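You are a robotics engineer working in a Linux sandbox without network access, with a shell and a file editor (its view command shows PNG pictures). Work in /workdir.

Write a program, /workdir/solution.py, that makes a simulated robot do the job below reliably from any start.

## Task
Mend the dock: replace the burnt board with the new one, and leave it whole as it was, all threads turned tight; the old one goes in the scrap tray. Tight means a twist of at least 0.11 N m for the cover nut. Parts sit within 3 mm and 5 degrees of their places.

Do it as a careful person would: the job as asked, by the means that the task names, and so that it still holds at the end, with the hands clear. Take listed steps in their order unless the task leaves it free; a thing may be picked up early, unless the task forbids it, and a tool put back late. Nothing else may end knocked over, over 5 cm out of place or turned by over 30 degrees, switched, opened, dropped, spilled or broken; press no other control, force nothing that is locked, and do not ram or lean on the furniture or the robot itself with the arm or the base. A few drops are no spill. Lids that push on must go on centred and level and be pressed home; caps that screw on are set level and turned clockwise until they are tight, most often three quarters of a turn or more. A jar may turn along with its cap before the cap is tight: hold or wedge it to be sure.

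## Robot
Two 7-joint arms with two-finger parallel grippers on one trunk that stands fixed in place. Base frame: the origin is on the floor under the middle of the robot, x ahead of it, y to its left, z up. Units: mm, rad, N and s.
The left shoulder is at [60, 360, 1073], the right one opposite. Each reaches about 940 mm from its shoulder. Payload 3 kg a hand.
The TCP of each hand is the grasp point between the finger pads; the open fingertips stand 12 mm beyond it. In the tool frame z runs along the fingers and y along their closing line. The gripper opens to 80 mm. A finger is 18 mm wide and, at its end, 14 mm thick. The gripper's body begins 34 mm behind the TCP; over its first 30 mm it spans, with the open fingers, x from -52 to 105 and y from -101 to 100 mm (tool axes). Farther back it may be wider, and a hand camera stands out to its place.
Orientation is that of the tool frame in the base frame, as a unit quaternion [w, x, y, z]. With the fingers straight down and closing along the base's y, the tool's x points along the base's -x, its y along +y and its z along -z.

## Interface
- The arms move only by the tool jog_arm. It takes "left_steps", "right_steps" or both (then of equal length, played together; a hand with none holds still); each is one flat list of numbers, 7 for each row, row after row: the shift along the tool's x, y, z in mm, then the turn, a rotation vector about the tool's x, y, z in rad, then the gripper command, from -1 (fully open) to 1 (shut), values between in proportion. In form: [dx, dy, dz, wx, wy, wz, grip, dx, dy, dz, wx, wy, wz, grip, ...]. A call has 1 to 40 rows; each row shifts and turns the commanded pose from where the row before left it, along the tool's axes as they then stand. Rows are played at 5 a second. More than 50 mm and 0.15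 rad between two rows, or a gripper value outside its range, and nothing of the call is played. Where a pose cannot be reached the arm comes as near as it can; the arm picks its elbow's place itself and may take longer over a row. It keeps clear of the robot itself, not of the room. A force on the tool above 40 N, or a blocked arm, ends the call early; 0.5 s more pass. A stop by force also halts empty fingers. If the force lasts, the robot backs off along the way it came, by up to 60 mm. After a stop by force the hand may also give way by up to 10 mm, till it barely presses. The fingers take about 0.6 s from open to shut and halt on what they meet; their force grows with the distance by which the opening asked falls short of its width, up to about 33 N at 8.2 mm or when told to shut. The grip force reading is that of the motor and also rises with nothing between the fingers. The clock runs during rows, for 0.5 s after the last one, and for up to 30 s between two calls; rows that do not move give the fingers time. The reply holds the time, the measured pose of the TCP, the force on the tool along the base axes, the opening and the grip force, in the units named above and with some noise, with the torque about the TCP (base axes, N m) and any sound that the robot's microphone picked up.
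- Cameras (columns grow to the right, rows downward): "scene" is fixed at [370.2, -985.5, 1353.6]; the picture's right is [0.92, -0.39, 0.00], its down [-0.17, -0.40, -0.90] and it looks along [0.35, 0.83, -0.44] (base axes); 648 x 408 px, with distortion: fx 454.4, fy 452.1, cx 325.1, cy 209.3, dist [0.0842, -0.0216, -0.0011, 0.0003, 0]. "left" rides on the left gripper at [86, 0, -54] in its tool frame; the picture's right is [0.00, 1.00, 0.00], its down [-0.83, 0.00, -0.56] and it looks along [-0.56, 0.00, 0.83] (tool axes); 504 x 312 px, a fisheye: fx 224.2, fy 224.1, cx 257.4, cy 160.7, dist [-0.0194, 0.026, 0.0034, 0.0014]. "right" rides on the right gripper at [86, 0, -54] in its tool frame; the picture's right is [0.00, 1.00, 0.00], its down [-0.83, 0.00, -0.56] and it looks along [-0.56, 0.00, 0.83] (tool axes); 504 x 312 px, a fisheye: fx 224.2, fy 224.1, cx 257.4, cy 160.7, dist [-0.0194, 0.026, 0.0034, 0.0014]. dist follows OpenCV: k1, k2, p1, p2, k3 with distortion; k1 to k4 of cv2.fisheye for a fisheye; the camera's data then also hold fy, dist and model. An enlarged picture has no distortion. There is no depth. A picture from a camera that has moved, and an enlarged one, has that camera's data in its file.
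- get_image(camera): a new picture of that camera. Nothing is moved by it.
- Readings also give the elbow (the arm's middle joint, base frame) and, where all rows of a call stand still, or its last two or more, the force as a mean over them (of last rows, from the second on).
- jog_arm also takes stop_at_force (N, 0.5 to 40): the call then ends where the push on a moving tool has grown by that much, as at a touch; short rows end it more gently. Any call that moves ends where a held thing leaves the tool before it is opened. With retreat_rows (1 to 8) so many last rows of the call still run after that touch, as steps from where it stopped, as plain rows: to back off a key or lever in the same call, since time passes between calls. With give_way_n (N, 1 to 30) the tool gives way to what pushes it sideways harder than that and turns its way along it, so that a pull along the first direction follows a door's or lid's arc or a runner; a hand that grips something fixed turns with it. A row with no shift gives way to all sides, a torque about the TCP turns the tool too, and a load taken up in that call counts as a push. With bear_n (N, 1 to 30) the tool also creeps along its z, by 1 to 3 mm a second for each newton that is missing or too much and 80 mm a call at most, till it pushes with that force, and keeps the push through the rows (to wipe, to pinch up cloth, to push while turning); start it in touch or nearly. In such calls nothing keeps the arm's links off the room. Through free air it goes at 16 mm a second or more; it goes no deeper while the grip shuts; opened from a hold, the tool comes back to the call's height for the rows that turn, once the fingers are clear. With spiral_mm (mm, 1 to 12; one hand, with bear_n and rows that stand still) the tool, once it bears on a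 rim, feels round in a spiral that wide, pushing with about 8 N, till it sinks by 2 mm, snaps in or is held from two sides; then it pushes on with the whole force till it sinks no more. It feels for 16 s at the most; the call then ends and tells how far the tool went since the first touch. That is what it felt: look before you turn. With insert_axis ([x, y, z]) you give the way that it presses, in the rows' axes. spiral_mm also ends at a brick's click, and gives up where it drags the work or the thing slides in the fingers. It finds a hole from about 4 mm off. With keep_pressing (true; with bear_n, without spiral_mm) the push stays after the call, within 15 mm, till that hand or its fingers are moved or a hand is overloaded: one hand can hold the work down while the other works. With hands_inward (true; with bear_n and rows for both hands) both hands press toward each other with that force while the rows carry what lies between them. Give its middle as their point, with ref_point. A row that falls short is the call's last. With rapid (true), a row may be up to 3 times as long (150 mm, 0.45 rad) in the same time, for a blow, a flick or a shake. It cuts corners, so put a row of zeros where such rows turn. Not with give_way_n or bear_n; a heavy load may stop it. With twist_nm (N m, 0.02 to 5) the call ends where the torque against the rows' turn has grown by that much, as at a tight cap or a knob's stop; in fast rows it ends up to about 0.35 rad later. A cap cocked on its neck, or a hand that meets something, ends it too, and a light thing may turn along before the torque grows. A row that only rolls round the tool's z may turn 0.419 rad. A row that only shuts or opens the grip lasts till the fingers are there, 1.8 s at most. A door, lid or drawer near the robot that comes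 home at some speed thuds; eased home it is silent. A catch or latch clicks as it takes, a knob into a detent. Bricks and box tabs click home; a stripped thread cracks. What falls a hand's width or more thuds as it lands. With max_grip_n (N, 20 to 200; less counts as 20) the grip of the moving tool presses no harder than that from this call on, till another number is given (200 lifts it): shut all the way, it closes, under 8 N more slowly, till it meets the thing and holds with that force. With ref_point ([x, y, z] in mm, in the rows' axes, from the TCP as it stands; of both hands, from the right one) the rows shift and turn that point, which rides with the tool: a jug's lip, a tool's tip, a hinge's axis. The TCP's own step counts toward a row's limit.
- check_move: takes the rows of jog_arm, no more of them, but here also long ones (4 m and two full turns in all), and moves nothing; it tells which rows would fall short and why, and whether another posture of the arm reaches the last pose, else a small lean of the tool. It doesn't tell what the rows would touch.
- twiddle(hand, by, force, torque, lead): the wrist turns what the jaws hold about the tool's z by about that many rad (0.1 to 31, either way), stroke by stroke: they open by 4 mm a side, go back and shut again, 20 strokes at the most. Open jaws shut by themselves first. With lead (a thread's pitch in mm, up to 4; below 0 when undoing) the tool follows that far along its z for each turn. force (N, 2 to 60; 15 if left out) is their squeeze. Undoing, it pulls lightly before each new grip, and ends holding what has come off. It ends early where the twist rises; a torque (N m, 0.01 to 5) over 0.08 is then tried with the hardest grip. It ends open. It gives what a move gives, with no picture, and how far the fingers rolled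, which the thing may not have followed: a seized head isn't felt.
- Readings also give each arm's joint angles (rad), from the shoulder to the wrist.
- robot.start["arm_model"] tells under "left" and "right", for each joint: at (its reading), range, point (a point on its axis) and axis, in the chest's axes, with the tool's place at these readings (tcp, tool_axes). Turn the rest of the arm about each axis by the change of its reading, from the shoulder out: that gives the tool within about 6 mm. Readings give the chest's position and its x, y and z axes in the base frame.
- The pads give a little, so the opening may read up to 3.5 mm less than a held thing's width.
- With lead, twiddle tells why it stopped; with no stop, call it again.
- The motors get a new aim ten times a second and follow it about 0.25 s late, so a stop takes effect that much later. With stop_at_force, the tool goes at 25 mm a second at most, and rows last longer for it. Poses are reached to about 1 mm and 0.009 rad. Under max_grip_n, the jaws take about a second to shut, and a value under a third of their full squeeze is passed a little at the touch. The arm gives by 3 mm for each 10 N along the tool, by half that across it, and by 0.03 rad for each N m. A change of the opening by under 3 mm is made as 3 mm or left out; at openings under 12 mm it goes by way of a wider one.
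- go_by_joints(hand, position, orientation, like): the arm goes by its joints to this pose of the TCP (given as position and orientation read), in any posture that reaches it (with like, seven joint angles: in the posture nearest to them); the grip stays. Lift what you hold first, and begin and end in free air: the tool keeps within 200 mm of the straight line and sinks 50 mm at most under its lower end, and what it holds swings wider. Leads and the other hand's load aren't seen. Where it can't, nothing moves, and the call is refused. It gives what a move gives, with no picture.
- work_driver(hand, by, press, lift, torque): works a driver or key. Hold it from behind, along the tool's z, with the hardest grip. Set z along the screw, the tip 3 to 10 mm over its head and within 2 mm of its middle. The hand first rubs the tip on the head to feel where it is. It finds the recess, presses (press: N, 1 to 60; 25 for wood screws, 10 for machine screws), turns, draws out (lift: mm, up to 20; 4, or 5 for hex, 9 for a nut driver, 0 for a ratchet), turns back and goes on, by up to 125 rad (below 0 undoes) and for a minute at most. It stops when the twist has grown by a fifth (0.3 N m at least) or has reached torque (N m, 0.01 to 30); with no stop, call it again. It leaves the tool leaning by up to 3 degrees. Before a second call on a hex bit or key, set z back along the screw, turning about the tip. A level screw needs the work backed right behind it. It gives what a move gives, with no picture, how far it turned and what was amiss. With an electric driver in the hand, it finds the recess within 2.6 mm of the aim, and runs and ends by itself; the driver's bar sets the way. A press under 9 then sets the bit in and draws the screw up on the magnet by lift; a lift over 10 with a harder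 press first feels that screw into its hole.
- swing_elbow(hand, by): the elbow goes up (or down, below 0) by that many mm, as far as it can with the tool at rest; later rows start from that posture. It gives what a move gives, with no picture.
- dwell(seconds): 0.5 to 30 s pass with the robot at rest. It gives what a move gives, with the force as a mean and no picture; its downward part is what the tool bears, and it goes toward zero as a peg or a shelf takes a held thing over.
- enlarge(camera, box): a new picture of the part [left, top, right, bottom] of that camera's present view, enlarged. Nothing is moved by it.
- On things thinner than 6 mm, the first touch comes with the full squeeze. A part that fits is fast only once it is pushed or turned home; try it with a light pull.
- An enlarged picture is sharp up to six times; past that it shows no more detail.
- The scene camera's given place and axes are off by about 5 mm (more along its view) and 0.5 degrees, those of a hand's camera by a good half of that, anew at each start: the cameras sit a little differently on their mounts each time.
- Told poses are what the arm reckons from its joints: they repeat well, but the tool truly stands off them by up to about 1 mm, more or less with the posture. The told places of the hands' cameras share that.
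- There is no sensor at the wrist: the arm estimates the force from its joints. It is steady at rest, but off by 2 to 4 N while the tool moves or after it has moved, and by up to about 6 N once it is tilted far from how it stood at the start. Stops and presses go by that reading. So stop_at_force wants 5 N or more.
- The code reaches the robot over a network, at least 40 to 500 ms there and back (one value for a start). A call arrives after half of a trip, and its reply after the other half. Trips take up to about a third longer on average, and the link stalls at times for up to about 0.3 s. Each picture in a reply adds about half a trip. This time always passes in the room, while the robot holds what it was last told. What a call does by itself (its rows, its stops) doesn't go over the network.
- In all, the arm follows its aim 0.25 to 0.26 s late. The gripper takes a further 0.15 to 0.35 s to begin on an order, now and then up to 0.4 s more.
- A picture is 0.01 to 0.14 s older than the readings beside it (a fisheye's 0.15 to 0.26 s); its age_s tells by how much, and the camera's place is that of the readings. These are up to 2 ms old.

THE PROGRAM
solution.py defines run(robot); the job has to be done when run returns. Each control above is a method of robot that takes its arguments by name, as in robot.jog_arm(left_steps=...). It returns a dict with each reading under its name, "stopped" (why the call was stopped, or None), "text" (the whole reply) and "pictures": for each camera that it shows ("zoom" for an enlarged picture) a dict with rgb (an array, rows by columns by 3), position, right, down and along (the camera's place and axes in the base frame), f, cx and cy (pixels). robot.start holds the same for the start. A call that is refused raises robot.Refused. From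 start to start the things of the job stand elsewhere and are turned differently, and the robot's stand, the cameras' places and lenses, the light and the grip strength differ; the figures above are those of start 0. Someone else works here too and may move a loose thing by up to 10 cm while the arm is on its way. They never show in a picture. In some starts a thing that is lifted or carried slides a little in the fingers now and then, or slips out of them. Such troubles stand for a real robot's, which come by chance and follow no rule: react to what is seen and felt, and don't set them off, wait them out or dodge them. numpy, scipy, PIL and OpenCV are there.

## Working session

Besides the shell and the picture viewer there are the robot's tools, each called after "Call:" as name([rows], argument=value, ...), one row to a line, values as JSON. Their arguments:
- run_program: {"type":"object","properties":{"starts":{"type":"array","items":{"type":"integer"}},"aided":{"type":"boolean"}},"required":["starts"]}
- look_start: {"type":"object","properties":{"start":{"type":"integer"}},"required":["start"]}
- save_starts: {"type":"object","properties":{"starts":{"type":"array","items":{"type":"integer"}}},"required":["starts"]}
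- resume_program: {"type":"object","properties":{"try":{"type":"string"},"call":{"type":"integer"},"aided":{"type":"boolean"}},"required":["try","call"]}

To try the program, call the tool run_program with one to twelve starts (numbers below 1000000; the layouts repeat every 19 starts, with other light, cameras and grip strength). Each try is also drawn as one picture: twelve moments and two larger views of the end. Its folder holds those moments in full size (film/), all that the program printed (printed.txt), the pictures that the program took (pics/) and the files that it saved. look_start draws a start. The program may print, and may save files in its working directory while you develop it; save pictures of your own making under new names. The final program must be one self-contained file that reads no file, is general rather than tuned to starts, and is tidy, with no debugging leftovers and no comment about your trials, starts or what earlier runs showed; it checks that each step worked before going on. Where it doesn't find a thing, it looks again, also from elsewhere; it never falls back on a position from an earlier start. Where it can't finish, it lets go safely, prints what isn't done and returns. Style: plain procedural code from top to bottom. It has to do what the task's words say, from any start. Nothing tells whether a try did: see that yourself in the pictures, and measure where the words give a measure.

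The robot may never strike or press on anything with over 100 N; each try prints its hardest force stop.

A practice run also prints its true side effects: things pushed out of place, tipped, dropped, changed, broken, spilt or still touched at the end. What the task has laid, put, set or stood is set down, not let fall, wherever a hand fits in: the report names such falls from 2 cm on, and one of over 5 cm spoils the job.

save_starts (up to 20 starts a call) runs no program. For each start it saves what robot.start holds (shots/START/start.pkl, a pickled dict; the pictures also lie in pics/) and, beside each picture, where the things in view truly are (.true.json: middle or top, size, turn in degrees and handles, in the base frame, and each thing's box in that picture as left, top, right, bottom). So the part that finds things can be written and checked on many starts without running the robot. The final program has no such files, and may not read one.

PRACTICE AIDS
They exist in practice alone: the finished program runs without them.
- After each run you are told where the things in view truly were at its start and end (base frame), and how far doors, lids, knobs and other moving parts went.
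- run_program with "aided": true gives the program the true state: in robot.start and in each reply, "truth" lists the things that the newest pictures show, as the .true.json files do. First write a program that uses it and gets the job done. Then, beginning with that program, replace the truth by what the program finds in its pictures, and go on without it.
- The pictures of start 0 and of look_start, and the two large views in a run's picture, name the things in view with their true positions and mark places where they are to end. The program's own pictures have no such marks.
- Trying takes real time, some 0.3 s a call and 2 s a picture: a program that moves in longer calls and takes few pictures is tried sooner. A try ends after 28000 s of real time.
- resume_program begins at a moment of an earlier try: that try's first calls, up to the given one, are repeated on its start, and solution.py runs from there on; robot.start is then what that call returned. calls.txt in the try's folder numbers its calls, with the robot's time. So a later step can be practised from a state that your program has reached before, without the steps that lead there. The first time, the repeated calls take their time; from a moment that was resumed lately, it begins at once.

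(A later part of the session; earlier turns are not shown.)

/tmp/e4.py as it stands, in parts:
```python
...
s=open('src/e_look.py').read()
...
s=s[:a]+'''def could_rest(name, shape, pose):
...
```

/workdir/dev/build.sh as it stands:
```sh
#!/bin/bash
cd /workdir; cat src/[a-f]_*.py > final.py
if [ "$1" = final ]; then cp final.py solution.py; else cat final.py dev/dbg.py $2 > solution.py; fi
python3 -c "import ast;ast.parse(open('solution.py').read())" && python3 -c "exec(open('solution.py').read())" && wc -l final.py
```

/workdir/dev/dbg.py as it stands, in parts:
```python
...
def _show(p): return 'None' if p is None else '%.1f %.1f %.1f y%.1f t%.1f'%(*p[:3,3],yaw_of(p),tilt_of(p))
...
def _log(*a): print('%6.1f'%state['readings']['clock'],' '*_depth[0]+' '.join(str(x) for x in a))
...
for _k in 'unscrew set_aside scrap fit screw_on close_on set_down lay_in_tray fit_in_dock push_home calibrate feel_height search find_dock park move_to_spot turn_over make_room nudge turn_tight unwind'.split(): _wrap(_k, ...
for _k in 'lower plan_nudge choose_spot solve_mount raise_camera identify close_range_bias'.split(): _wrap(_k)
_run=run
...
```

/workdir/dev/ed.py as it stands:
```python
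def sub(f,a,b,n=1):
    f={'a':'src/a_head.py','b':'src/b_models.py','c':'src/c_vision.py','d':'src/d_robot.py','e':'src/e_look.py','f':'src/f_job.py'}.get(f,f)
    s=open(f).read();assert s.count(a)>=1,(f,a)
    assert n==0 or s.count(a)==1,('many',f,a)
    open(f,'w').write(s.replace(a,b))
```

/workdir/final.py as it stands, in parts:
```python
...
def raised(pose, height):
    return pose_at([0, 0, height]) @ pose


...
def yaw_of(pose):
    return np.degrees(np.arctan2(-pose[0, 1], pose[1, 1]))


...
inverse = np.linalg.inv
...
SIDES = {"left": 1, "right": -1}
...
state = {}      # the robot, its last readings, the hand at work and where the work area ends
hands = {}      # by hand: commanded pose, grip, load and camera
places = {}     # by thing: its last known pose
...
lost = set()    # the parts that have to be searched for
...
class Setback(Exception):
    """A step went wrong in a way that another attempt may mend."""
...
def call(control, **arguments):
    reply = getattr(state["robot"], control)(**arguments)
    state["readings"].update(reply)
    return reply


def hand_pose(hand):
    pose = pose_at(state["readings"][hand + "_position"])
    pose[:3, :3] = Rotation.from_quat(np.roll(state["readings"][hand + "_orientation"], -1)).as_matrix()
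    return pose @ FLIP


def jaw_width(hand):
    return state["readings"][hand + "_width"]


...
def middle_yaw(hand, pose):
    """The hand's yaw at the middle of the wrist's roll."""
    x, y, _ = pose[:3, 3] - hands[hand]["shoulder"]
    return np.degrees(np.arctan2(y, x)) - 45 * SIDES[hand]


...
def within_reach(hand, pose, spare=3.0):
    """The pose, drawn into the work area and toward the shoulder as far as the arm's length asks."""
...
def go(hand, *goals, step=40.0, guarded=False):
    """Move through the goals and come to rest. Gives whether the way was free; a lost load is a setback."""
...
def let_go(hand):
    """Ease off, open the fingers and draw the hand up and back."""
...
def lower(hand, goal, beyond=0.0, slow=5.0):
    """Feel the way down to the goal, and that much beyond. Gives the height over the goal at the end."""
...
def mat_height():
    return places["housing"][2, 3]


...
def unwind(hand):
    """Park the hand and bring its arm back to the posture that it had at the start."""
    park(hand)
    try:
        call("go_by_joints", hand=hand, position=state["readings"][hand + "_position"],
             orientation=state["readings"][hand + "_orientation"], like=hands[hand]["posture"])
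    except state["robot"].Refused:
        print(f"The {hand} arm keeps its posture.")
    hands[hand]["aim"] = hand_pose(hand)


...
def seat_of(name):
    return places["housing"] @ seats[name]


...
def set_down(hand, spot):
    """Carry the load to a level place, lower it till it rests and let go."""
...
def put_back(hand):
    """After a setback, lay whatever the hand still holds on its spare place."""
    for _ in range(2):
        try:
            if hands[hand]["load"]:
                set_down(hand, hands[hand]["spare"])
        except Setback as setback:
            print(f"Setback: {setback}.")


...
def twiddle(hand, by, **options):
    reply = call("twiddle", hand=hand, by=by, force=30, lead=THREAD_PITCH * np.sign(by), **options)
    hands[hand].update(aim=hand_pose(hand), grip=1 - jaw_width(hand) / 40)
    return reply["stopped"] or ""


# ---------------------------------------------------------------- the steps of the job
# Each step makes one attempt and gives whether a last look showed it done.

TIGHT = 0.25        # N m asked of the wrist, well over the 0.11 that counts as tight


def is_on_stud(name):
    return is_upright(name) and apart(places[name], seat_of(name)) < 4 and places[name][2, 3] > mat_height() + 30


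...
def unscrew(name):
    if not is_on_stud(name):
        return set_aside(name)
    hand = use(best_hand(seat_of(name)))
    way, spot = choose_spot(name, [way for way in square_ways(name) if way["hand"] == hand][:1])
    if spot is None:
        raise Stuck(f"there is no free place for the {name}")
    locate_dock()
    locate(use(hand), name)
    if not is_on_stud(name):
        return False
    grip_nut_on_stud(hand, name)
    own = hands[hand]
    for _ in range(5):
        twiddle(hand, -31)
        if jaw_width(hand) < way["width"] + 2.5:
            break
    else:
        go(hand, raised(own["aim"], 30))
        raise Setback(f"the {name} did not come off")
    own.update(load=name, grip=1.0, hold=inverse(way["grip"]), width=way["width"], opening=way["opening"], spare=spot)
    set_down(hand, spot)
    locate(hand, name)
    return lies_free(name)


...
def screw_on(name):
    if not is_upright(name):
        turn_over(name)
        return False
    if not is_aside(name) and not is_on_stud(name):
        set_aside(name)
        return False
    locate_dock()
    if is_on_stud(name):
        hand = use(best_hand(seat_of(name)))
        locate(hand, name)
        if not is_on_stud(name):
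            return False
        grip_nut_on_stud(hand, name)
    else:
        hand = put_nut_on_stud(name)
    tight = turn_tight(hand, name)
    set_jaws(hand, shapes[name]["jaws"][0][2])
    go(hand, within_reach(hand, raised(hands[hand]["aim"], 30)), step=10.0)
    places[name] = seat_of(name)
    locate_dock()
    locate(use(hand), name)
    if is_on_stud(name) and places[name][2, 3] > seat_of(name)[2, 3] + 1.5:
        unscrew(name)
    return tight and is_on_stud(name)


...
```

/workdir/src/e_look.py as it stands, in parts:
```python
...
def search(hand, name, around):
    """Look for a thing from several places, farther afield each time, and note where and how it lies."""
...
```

```bash
cd /workdir && sed -i 's/^CAMERA_ERRORS = .*/CAMERA_ERRORS = [(0, 0, 0), (0, 0, 7), (0, 0, -7), (7, 0, 0), (-7, 0, 0), (0, 7, 0), (0, -7, 0),\n                 (0, 0, 14), (0, 0, -14)]/' src/e_look.py && cat runs/042*/solution.py | head -30; cat runs/042*/printed.txt | cut -c1-300 | head -30
cat > solution.py <<'E'
def show(tag, s):
    print(tag, s["clock"], s["stopped"], s["left_position"], s["left_orientation"], s["left_joint angles"], s["left_elbow"], s["left_width"], s["left_force"], s["left joints allow a turn about the tool's z of"] if "left joints allow a turn about the tool's z of" in s else "", [(k, s[k]) for k in s if "reach" in k or "elbow" in k and "_" not in k])
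def run(robot):
    show("start", robot.start)
    show("up", robot.jog_arm(left_steps=[0, 0, -10, 0, 0, 0, 1] * 3 + [0, 0, 0, 0, 0, 0, 1] * 2))
    for k in range(3):
        r = robot.swing_elbow(hand="left", by=300)
        show("swing", r)
    print(r["text"][-700:])
E
```

```text
import numpy as np
def show(t, s):
    print(t, s["clock"], s["stopped"], s["left_position"], s["left_joint angles"], np.round(s["left_elbow"]), s["left_width"], s.get("left joints allow a turn about the tool's z of"))
def run(robot):
    show("start", robot.start)
    for k in range(4):
        r = robot.twiddle(hand="left", by=-31, force=30, lead=-0.8)
        show("twiddle", r)
        e = robot.swing_elbow(hand="left", by=300)
        show("elbow", e)
        if k == 0:
            print([l for l in e["text"].split("\n") if not l.startswith(("left_", "right_", "chest"))])
        if r["left_width"] < 19:
            break
start 83.4 None [619.1, 115.2, 911.9] [0.428, 0.384, -0.016, 1.983, 0.01, 0.777, 0.304] [ 238.  281. 1335.] 30.0 [4.538, -2.269]
twiddle 147.0 None [618.0, 115.5, 914.4] [0.81, 0.408, -0.417, 1.983, 0.229, 0.792, 2.068] [ 219.  242. 1333.] 28.1 None
elbow 147.9 None [618.0, 115.5, 914.4] [0.81, 0.408, -0.417, 1.983, 0.229, 0.792, 2.068] [ 219.  242. 1333.] 28.1 None
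['clock: 147.9', 'left hand out of reach, approached as far as the arm can: row 1']
twiddle 221.0 None [618.2, 115.7, 916.8] [0.579, 0.375, -0.175, 1.99, 0.087, 0.778, 1.826] [ 228.  267. 1337.] 28.1 None
elbow 221.9 None [618.2, 115.7, 916.8] [0.579, 0.375, -0.175, 1.99, 0.087, 0.778, 1.826] [ 228.  267. 1337.] 28.1 None
twiddle 266.9 it has come off its thread and is still held [618.0, 115.8, 922.4] [0.775, 0.387, -0.38, 1.984, 0.194, 0.799, 2.063] [ 217.  249. 1337.] 17.0 None
elbow 267.7 None [618.0, 115.8, 922.4] [0.775, 0.387, -0.38, 1.984, 0.194, 0.799, 2.063] [ 217.  249. 1337.] 17.0 None
```

Call:
resume_program(try="040_start100", call=48)

```text
start 100: the program ran to its end; ended at 271 s after 4 calls; force stops 0; side effects: dock nut0 is still touched; picture: runs/044_start100/film.png
truly, at the start (base frame, mm): dock housing middle [612.0, 59.0, 881.0], turned -96.0 degrees; new board middle [630.0, 251.0, 872.0], turned -40.0 degrees; dock cover middle [612.0, 59.0, 904.0], turned -96.0 degrees; cover nut middle [618.0, 115.0, 902.0], turned -96.0 degrees; cover nut middle [607.0, 4.0, 902.0], turned -96.0 degrees; scrap tray top [594.0, -91.0, 862.0], turned 90.0 degrees; scrap tray middle [594.0, -91.0, 870.0], turned 90.0 degrees; foam pad middle [616.0, 201.0, 862.0], turned -91.0 degrees; dock leaflet middle [616.0, -490.0, 983.0], turned -91.0 degrees; repair mat middle [614.0, 41.0, 854.0], turned -91.0 degrees; printed spacer block middle [820.0, 250.0, 857.0], turned -85.0 degrees; cover glass middle [820.0, 410.0, 851.0], turned -94.0 degrees; needle file middle [781.0, 9.0, 855.0], turned -90.0 degrees
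truly, at the end (base frame, mm): dock housing middle [612.0, 60.0, 881.0], turned -95.0 degrees; new board middle [631.0, 252.0, 872.0], turned -39.0 degrees; dock cover middle [612.0, 60.0, 904.0], turned -95.0 degrees; cover nut middle [617.0, 116.0, 942.0], turned 20.0 degrees; cover nut middle [607.0, 4.0, 902.0], turned -95.0 degrees; scrap tray top [594.0, -90.0, 862.0], turned 90.0 degrees; foam pad middle [617.0, 201.0, 862.0], turned -91.0 degrees; repair mat middle [614.0, 41.0, 854.0], turned -91.0 degrees; needle file middle [781.0, 9.0, 855.0], turned -90.0 degrees; scrap tray middle [594.0, -90.0, 870.0], turned 90.0 degrees; printed spacer block middle [820.0, 250.0, 857.0], turned -85.0 degrees; keyboard circuit board middle [846.0, 23.0, 857.0], turned -88.0 degrees; dock leaflet middle [616.0, -490.0, 983.0], turned -91.0 degrees; front panel middle [880.0, -83.0, 856.0], turned -86.0 degrees; sealed parts bag middle [941.0, 29.0, 859.0], turned -92.0 degrees; printed clip middle [955.0, 113.0, 856.0], turned -90.0 degrees
start 266.6 it has come off its thread and is still held [616.9, 116.4, 921.1] [0.004, 0.828, -0.561, -0.003] [1.105, 0.483, -0.745, 1.965, 0.438, 0.864, 2.075] [200.0, 205.9, 1324.0] 17.0 [-2.0, -0.9, -0.2]  []
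up 268.2 None [617.4, 116.7, 951.3] [0.004, 0.828, -0.561, -0.003] [1.197, 0.466, -0.855, 1.948, 0.445, 0.934, 2.07] [187.9, 205.0, 1331.1] 17.0 [-1.6, 1.0, 0.6] [6.109, -0.349] []
swing 269.1 None [617.4, 116.8, 951.3] [0.004, 0.828, -0.561, -0.003] [1.197, 0.466, -0.855, 1.948, 0.445, 0.934, 2.07] [187.9, 206.0, 1331.0] 17.0 [-1.6, 1.0, 0.5]  [('left hand out of reach, approached as far as the arm can', 'row 1')]
swing 270.0 None [617.5, 116.8, 951.3] [0.004, 0.828, -0.561, -0.003] [1.197, 0.466, -0.855, 1.948, 0.445, 0.934, 2.07] [187.9, 206.0, 1331.0] 17.0 [-1.7, 1.1, 0.6]  [('left hand out of reach, approached as far as the arm can', 'row 1')]
swing 270.9 None [617.4, 116.8, 951.3] [0.004, 0.828, -0.561, -0.003] [1.197, 0.466, -0.855, 1.948, 0.445, 0.934, 2.07] [187.9, 206.0, 1331.0] 17.0 [-1.6, 1.0, 0.7]  [('left hand out of reach, approached as far as the arm can', 'row 1')]
 [0.004, 0.828, -0.561, -0.003]
left_force: [-1.6, 1.0, 0.7]
left_torque: [-0.06, -0.03, -0.03]
left_width: 17.0
left_finger_force: 27.9
left_joint angles: [1.197, 0.466, -0.855, 1.948, 0.445, 0.934, 2.07]
left_elbow: [187.9, 206.0, 1331.0]
left hand out of reach, approached as far as the arm can: row 1
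right_position: [450.0, -499.7, 1202.4]
right_orientation: [0.0, 0.0, 1.0, 0.0]
right_force: [1.6, 0.3, 0.1]
right_torque: [-0.06, 0.06, -0.02]
right_width: 80.0
right_finger_force: 0.0
right_joint angles: [0.023, -0.485, -0.291, 2.197, -0.136, 1.412, -0.216]
right_elbow: [-17.1, -385.0, 1388.9]
chest position: [0.0, 0.0, 1072.9]
chest axes: [[1.0, 0.0, 0.0], [0.0, 1.0, 0.0], [0.0, 0.0, 1.0]]
```

```bash
cd /workdir && python3 - <<'E'
import glob,re,numpy as np
def wrap(a): return (a+180)%360-180
q=[0.004,0.828,-0.561,-0.003];yaw=2*(np.degrees(np.arctan2(q[2],q[1]))-90);mid=np.degrees(np.arctan2(116.4-360,616.9-60))-45
print('start 100: roll as wrapped',wrap(yaw-mid),'by joint 7',np.degrees(2.075)+45)
out={}
for f in sorted(glob.glob('runs/0[23]*/log.txt')):
    hand='left';prev=None
    for l in open(f):
        m=re.search(r'> park (\w+)',l)
        if m: hand='right' if m[1]=='left' else 'left'
        m=re.search(r' twiddle (-?31) (.*) (\S+) (\S+) (\S+) y(\S+) t',l)
        if m:
            s=1 if hand=='left' else -1
            r=wrap(float(m[6])-(np.degrees(np.arctan2(float(m[4])-360*s,float(m[3])-60))-45*s))
            out.setdefault((hand,m[1],'None' not in m[2][:5]),[]).append(r)
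for k,v in sorted(out.items()): print(k,len(v),np.percentile(v,[0,2,10,25,50,75,90,98,100]).round(0))
E
```

```text
start 100: roll as wrapped -179.6125260925591 by joint 7 163.88874248964584
('left', '-31', False) 230 [-179.  148.  152.  154.  166.  173.  176.  179.  180.]
('left', '-31', True) 117 [ 67. 147. 149. 152. 160. 173. 176. 179. 179.]
('left', '31', False) 107 [-179. -178. -174. -171. -164. -159. -149.  177.  179.]
('left', '31', True) 54 [-146. -123. -119. -111.  -99.  -26.   -2.   25.   28.]
('right', '-31', False) 8 [163. 163. 163. 163. 163. 165. 168. 168. 168.]
('right', '-31', True) 5 [-71. -52.  23. 163. 163. 163. 166. 168. 168.]
('right', '31', False) 42 [-176. -167. -149.   25.   30.   34.   37.   56.   61.]
('right', '31', True) 22 [-176. -172.  -91.   72.   99.  111.  115.  118.  118.]
```

```bash
cd /workdir && python3 - <<'E'
exec(open('dev/ed.py').read())
sub('f','''    return reply["stopped"] or ""

''','''    return reply["stopped"] or ""


def leave_stud(hand):
    """Rise, and roll the wrist back from the end of its range, up to which the strokes of a twiddle run."""
    roll = np.degrees(state["readings"][hand + "_joint angles"][6]) + 45
    turn = SIDES[hand] * np.radians(np.clip(roll - np.clip(roll, -120, 120), -48, 48)) / 6
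    rows = [[0, 0, -4, 0, 0, 0]] + [[0, 0, -4, 0, 0, turn]] * 6 + [[0] * 6] * 3
    call("jog_arm", **{hand + "_steps": [float(value) for row in rows for value in row + [hands[hand]["grip"]]]})
    hands[hand]["aim"] = hand_pose(hand)

''')
sub('f','''        go(hand, raised(own["aim"], 30))
        raise Setback(f"the {name} did not come off")
    own.update(load=name, grip=1.0, hold=inverse(way["grip"]), width=way["width"], opening=way["opening"], spare=spot)
''','''        leave_stud(hand)
        raise Setback(f"the {name} did not come off")
    own.update(load=name, grip=1.0, hold=inverse(way["grip"]), width=way["width"], opening=way["opening"], spare=spot)
    leave_stud(hand)
''')
sub('f','''    go(hand, within_reach(hand, raised(hands[hand]["aim"], 30)), step=10.0)
    places[name] = seat_of(name)''','''    leave_stud(hand)
    places[name] = seat_of(name)''')
sub('f','''    """After a setback, lay whatever the hand still holds on its spare place."""
    for _ in range(2):
        try:
            if hands[hand]["load"]:
                set_down(hand, hands[hand]["spare"])
''','''    """After a setback, lay whatever the hand still holds on its spare place; failing that, straight below the hand."""
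    own = hands[hand]
    for attempt in range(3):
        try:
            if own["load"] and attempt < 2:
                set_down(hand, own["spare"])
            elif own["load"]:
                lost.add(own["load"])
                lower(hand, raised(own["aim"], mat_height() + 2 - own["aim"][2, 3]))
                let_go(hand)
''')
sub('d','''    try:
        call("go_by_joints", hand=hand, position=state["readings"][hand + "_position"],
             orientation=state["readings"][hand + "_orientation"], like=hands[hand]["posture"])
''','''    try:
        if hand_pose(hand)[2, 3] > mat_height() + 150:
            call("go_by_joints", hand=hand, position=state["readings"][hand + "_position"],
                 orientation=state["readings"][hand + "_orientation"], like=hands[hand]["posture"])
''')
sub('dev/dbg.py',"for _k in 'lower plan_nudge","""_ls=leave_stud
def leave_stud(hand):
    def r(): return '%.0f/%.0f q3 %.2f'%(wrap(yaw_of(hand_pose(hand))-middle_yaw(hand,hand_pose(hand))),SIDES[hand]*(np.degrees(state['readings'][hand+'_joint angles'][6])+45),state['readings'][hand+'_joint angles'][2])
    a=r();_ls(hand);_log('leave_stud',hand,a,'->',r(),_show(hand_pose(hand)),jaw_width(hand))
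for _k in 'lower plan_nudge""")
E
dev/build.sh; awk 'length>120' final.py
```

```text
1922 final.py
```

Call:
run_program(starts=[95,100])

```text
start 95: the program ran to its end; ended at 1364 s after 371 calls; force stops 0; side effects: none; picture: runs/045_start95/film.png
truly, at the start (base frame, mm): dock housing middle [756.0, 119.0, 881.0], turned -96.0 degrees; new board middle [849.0, 306.0, 866.0], turned 170.0 degrees; dock cover middle [756.0, 119.0, 904.0], turned -96.0 degrees; cover nut middle [762.0, 175.0, 902.0], turned -96.0 degrees; cover nut middle [749.0, 64.0, 902.0], turned -96.0 degrees; scrap tray top [764.0, -65.0, 862.0], turned -91.0 degrees; scrap tray middle [764.0, -65.0, 870.0], turned -91.0 degrees; foam pad middle [767.0, 263.0, 862.0], turned -91.0 degrees; dock leaflet middle [783.0, -472.0, 983.0], turned -88.0 degrees
truly, at the end (base frame, mm): dock housing middle [754.0, 118.0, 881.0], turned -98.0 degrees; new board middle [754.0, 119.0, 876.0], turned -97.0 degrees; shield can middle [754.0, 118.0, 876.0], turned -98.0 degrees; dock cover middle [754.0, 119.0, 904.0], turned -98.0 degrees; cover nut middle [761.0, 174.0, 902.0], turned 173.0 degrees; cover nut middle [746.0, 63.0, 902.0], turned -142.0 degrees; burnt board middle [752.0, -72.0, 870.0], turned 93.0 degrees; scrap tray top [764.0, -65.0, 862.0], turned -91.0 degrees; dock leaflet middle [783.0, -472.0, 983.0], turned -88.0 degrees
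truly, parts that move: escape key switch slides from 0 (shut) to 0 (open) mm: -0 at the start, -0 to -0 on the way, -0 at the end; tilde key switch slides from 0 (shut) to 0 (open) mm: -0 at the start, -0 to -0 on the way, -0 at the end; rewind key switch slides from 0 (shut) to 0 (open) mm: -0 at the start, -0 to -0 on the way, -0 at the end; tab key switch slides from 0 (shut) to 0 (open) mm: -0 at the start, -0 to -0 on the way, -0 at the end; quote key switch slides from 0 (shut) to 0 (open) mm: -0 at the start, -0 to -0 on the way, -0 at the end; menu key switch slides from 0 (shut) to 0 (open) mm: -0 at the start, -0 to -0 on the way, -0 at the end; one key switch slides from 0 (shut) to 0 (open) mm: -0 at the start, -0 to -0 on the way, -0 at the end; up key switch slides from 0 (shut) to 0 (open) mm: -0 at the start, -0 to -0 on the way, -0 at the end
Setback: the left nut lies otherwise than planned for.
The dock is mended.
real 1488

start 100: the program ran to its end; ended at 1346 s after 360 calls; force stops 0; side effects: none; picture: runs/045_start100/film.png
truly, at the start (base frame, mm): dock housing middle [612.0, 59.0, 881.0], turned -96.0 degrees; new board middle [630.0, 251.0, 872.0], turned -40.0 degrees; dock cover middle [612.0, 59.0, 904.0], turned -96.0 degrees; cover nut middle [618.0, 115.0, 902.0], turned -96.0 degrees; cover nut middle [607.0, 4.0, 902.0], turned -96.0 degrees; scrap tray top [594.0, -91.0, 862.0], turned 90.0 degrees; scrap tray middle [594.0, -91.0, 870.0], turned 90.0 degrees; foam pad middle [616.0, 201.0, 862.0], turned -91.0 degrees; dock leaflet middle [616.0, -490.0, 983.0], turned -91.0 degrees; repair mat middle [614.0, 41.0, 854.0], turned -91.0 degrees; printed spacer block middle [820.0, 250.0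, 857.0], turned -85.0 degrees; cover glass middle [820.0, 410.0, 851.0], turned -94.0 degrees; needle file middle [781.0, 9.0, 855.0], turned -90.0 degrees
truly, at the end (base frame, mm): dock housing middle [609.0, 61.0, 881.0], turned -98.0 degrees; dock cover middle [609.0, 61.0, 904.0], turned -97.0 degrees; cover nut middle [617.0, 117.0, 902.0], turned 163.0 degrees; cover nut middle [602.0, 6.0, 902.0], turned -138.0 degrees; burnt board middle [598.0, -95.0, 870.0], turned -97.0 degrees; scrap tray top [594.0, -91.0, 862.0], turned 90.0 degrees; dock leaflet middle [616.0, -490.0, 983.0], turned -91.0 degrees
truly, parts that move: escape key switch slides from 0 (shut) to 0 (open) mm: -0 at the start, -0 to -0 on the way, -0 at the end; tilde key switch slides from 0 (shut) to 0 (open) mm: -0 at the start, -0 to -0 on the way, -0 at the end; tab key switch slides from 0 (shut) to 0 (open) mm: -0 at the start, -0 to -0 on the way, -0 at the end; quote key switch slides from 0 (shut) to 0 (open) mm: -0 at the start, -0 to -0 on the way, -0 at the end; menu key switch slides from 0 (shut) to 0 (open) mm: -0 at the start, -0 to -0 on the way, -0 at the end; one key switch slides from 0 (shut) to 0 (open) mm: -0 at the start, -0 to -0 on the way, -0 at the end; function key switch slides from 0 (shut) to 0 (open) mm: -0 at the start, -0 to -0 on the way, -0 at the end
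Setback: the cover lies otherwise than planned for.
The dock is mended.
real 1446
```

```bash
cd /workdir; for r in 045_start95 045_start100; do grep -E "leave_stud|twiddle|solve_mount|raise_camera|Setback|> calibrate" runs/$r/log.txt | cut -c1-170; done; cat dev/proof.py
```

```text
   6.1  > calibrate left c4 q3=0.35
  27.0   solve_mount ([720.2 196.3 1007.3 y-154.1 t34.1], [688.4 68.6 1007.3 y-54.0 t34.1], [674.0 139.4 1007.6 y-104.3 t34.2], [793.3 197.6 1007.2 y156.2 t34.4]) ([755.6
  27.0   raise_camera left 0.00 -> None
  42.2  raise_camera left 2.90 -> None
 156.4  twiddle -31 None -17.453 761.9 174.4 912.9 y94.5 t0.5 28.1
 231.4  twiddle -31 None -15.708 762.2 175.3 915.2 y94.5 t0.5 28.1
 261.8  twiddle -31 it has come off its thread and is still held -6.283 761.6 175.1 920.5 y94.6 t0.5 17.1
 264.4  leave_stud left 154/149 q3 -0.25 -> 126/123 q3 -0.17 762.1 174.9 948.4 y66.4 t0.6 17.1
 380.4  twiddle -31 None -14.137 748.8 63.7 912.1 y83.7 t0.6 28.1
 454.6  twiddle -31 None -15.708 747.8 64.4 914.1 y84.2 t0.8 28.1
 500.6  twiddle -31 it has come off its thread and is still held -9.425 747.1 63.8 920.2 y84.2 t0.8 17.1
 503.1  leave_stud left 152/148 q3 -0.20 -> 125/122 q3 -0.13 746.9 64.7 948.5 y56.5 t0.6 17.1
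 653.2  > calibrate right c150 q3=0.50
 673.8   solve_mount ([680.5 -5.4 1011.8 y-10.7 t34.5], [782.6 78.6 1012.5 y89.7 t34.0], [751.6 12.8 1012.0 y39.9 t34.2], [621.2 36.4 1012.4 y-60.4 t34.3], [615.1 109.1 1
 673.8   raise_camera right -7.22 -> None
Setback: the left nut lies otherwise than planned for.
1025.5   twiddle 31 None 20.595 762.1 174.2 914.1 y147.0 t0.6 26.2
1086.8   twiddle 31 None 15.882 760.5 174.4 914.0 y137.1 t0.4 26.2
1112.5   twiddle 31 the twist at the wrist rose to the torque asked for 2.164 760.3 174.2 914.4 y-121.3 t0.1 25.9
1116.3  leave_stud left -61/-53 q3 0.35 -> -61/-54 q3 0.36 760.7 174.0 942.6 y-121.2 t0.1 30.0
1233.5   twiddle 31 None 19.722 746.6 63.4 914.7 y129.7 t0.5 28.1
1295.9   twiddle 31 None 15.708 746.6 62.5 912.8 y128.8 t0.7 27.9
1321.7   twiddle 31 the twist at the wrist rose to the torque asked for 2.374 746.3 62.8 914.2 y-164.3 t0.5 26.8
1325.5  leave_stud left -96/-86 q3 0.46 -> -96/-86 q3 0.47 746.4 62.4 941.9 y-164.3 t0.5 29.8
   6.0  > calibrate left c4 q3=0.35
  26.6   solve_mount ([591.4 140.0 1012.2 y-163.7 t34.4], [537.9 18.6 1011.8 y-63.8 t34.5], [536.6 91.5 1012.8 y-113.7 t34.2], [662.9 128.8 1012.4 y146.3 t34.1]) ([612.1 
  26.6   raise_camera left 0.00 -> None
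  42.9  raise_camera left -1.98 -> None
 145.4  twiddle -31 None -14.486 617.1 115.7 913.9 y100.6 t0.4 28.1
 218.4  twiddle -31 None -15.359 616.9 115.8 916.1 y80.9 t0.9 28.1
 262.6  twiddle -31 it has come off its thread and is still held -9.425 617.4 116.3 922.0 y81.2 t0.3 17.0
 265.2  leave_stud left 150/148 q3 -0.12 -> 122/122 q3 -0.06 617.0 116.1 949.9 y53.6 t0.6 17.0
 395.5  twiddle -31 None -17.453 606.2 4.1 913.9 y94.1 t0.5 28.1
 469.3  twiddle -31 None -15.708 605.8 4.1 915.6 y94.6 t1.2 28.1
 500.3  twiddle -31 it has come off its thread and is still held -6.283 605.6 4.2 921.9 y94.8 t1.0 17.0
 502.9  leave_stud left 173/164 q3 -0.39 -> 129/123 q3 -0.26 605.5 4.7 949.0 y51.1 t1.1 17.0
Setback: the cover lies otherwise than planned for.
 980.5   twiddle 31 None 18.675 617.6 116.3 913.7 y144.4 t0.3 27.7
1042.7   twiddle 31 None 16.232 617.7 116.0 913.3 y113.9 t0.2 27.3
1098.1   twiddle 31 the twist at the wrist rose to the torque asked for 6.353 617.7 117.2 915.6 y-85.7 t0.1 26.7
1102.0  leave_stud left -17/-10 q3 0.33 -> -17/-11 q3 0.34 616.9 117.3 943.3 y-85.7 t0.3 29.6
1222.8   twiddle 31 None 20.071 604.5 6.5 915.0 y109.0 t0.8 28.1
1285.3   twiddle 31 None 15.708 603.4 6.5 912.8 y108.6 t0.6 27.9
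1312.9   twiddle 31 the twist at the wrist rose to the torque asked for 2.583 602.2 6.0 916.2 y154.6 t0.1 26.9
1316.8  leave_stud left -127/-110 q3 0.72 -> -127/-111 q3 0.74 602.4 6.7 944.6 y154.6 t0.1 29.8
import cv2,glob,numpy as np,sys,json
def tile(f,t):
    im=cv2.imread(f);s=min(320/im.shape[1],240/im.shape[0]);im=cv2.resize(im,None,fx=s,fy=s,interpolation=cv2.INTER_AREA)
    o=np.zeros((240,320,3),np.uint8);o[:im.shape[0],:im.shape[1]]=im[:240,:320];cv2.putText(o,t+' '+f.split('/')[-1][:3],(4,232),0,0.55,(0,255,255),2);return o
rows=[]
for run in sys.argv[2:]:
    fs=sorted(glob.glob(f'runs/{run}/pics/*zoom*.png'))
    yel=[];grid=[]
    for f in fs:
        im=cv2.imread(f).astype(np.float32)+4;b,g,r=im.transpose(2,0,1)
        y=((np.log(g/b)>0.8)&(np.log(g/r)>-0.6)&(np.log(g/r)<0.05)&(r>60)).astype(np.uint8)
        n,_,st,_=cv2.connectedComponentsWithStats(y)
        yel.append(st[1:,4].max()/y.size if n>1 else 0)
        lv=np.log(cv2.GaussianBlur(im.max(axis=2),(0,0),0.8)+8);gr=cv2.morphologyEx(lv,cv2.MORPH_CLOSE,np.ones((21,21),np.uint8))
        p=cv2.SimpleBlobDetector_Params();p.minArea,p.minDistBetweenBlobs,p.minConvexity=5,4,0.85
        ok,c=cv2.findCirclesGrid(np.uint8(255*np.exp(lv-gr)),(7,5),blobDetector=cv2.SimpleBlobDetector_create(p))
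        grid.append(np.ptp(c.reshape(-1,2),axis=0).max()/im.shape[1] if ok else 0)
    yel=np.array(yel);grid=np.array(grid)
    kb=np.flatnonzero(yel>0.012)[-1];ks=np.flatnonzero(grid>0.3)[-1]
    rows.append(np.hstack([tile(fs[kb],run[-2:]+' board'),tile(fs[ks],run[-2:]+' shield'),tile(fs[-1],run[-2:]+' tray')]))
h=len(rows)//2
cv2.imwrite(sys.argv[1],np.hstack([np.vstack(rows[:h]),np.vstack(rows[h:])]))
```

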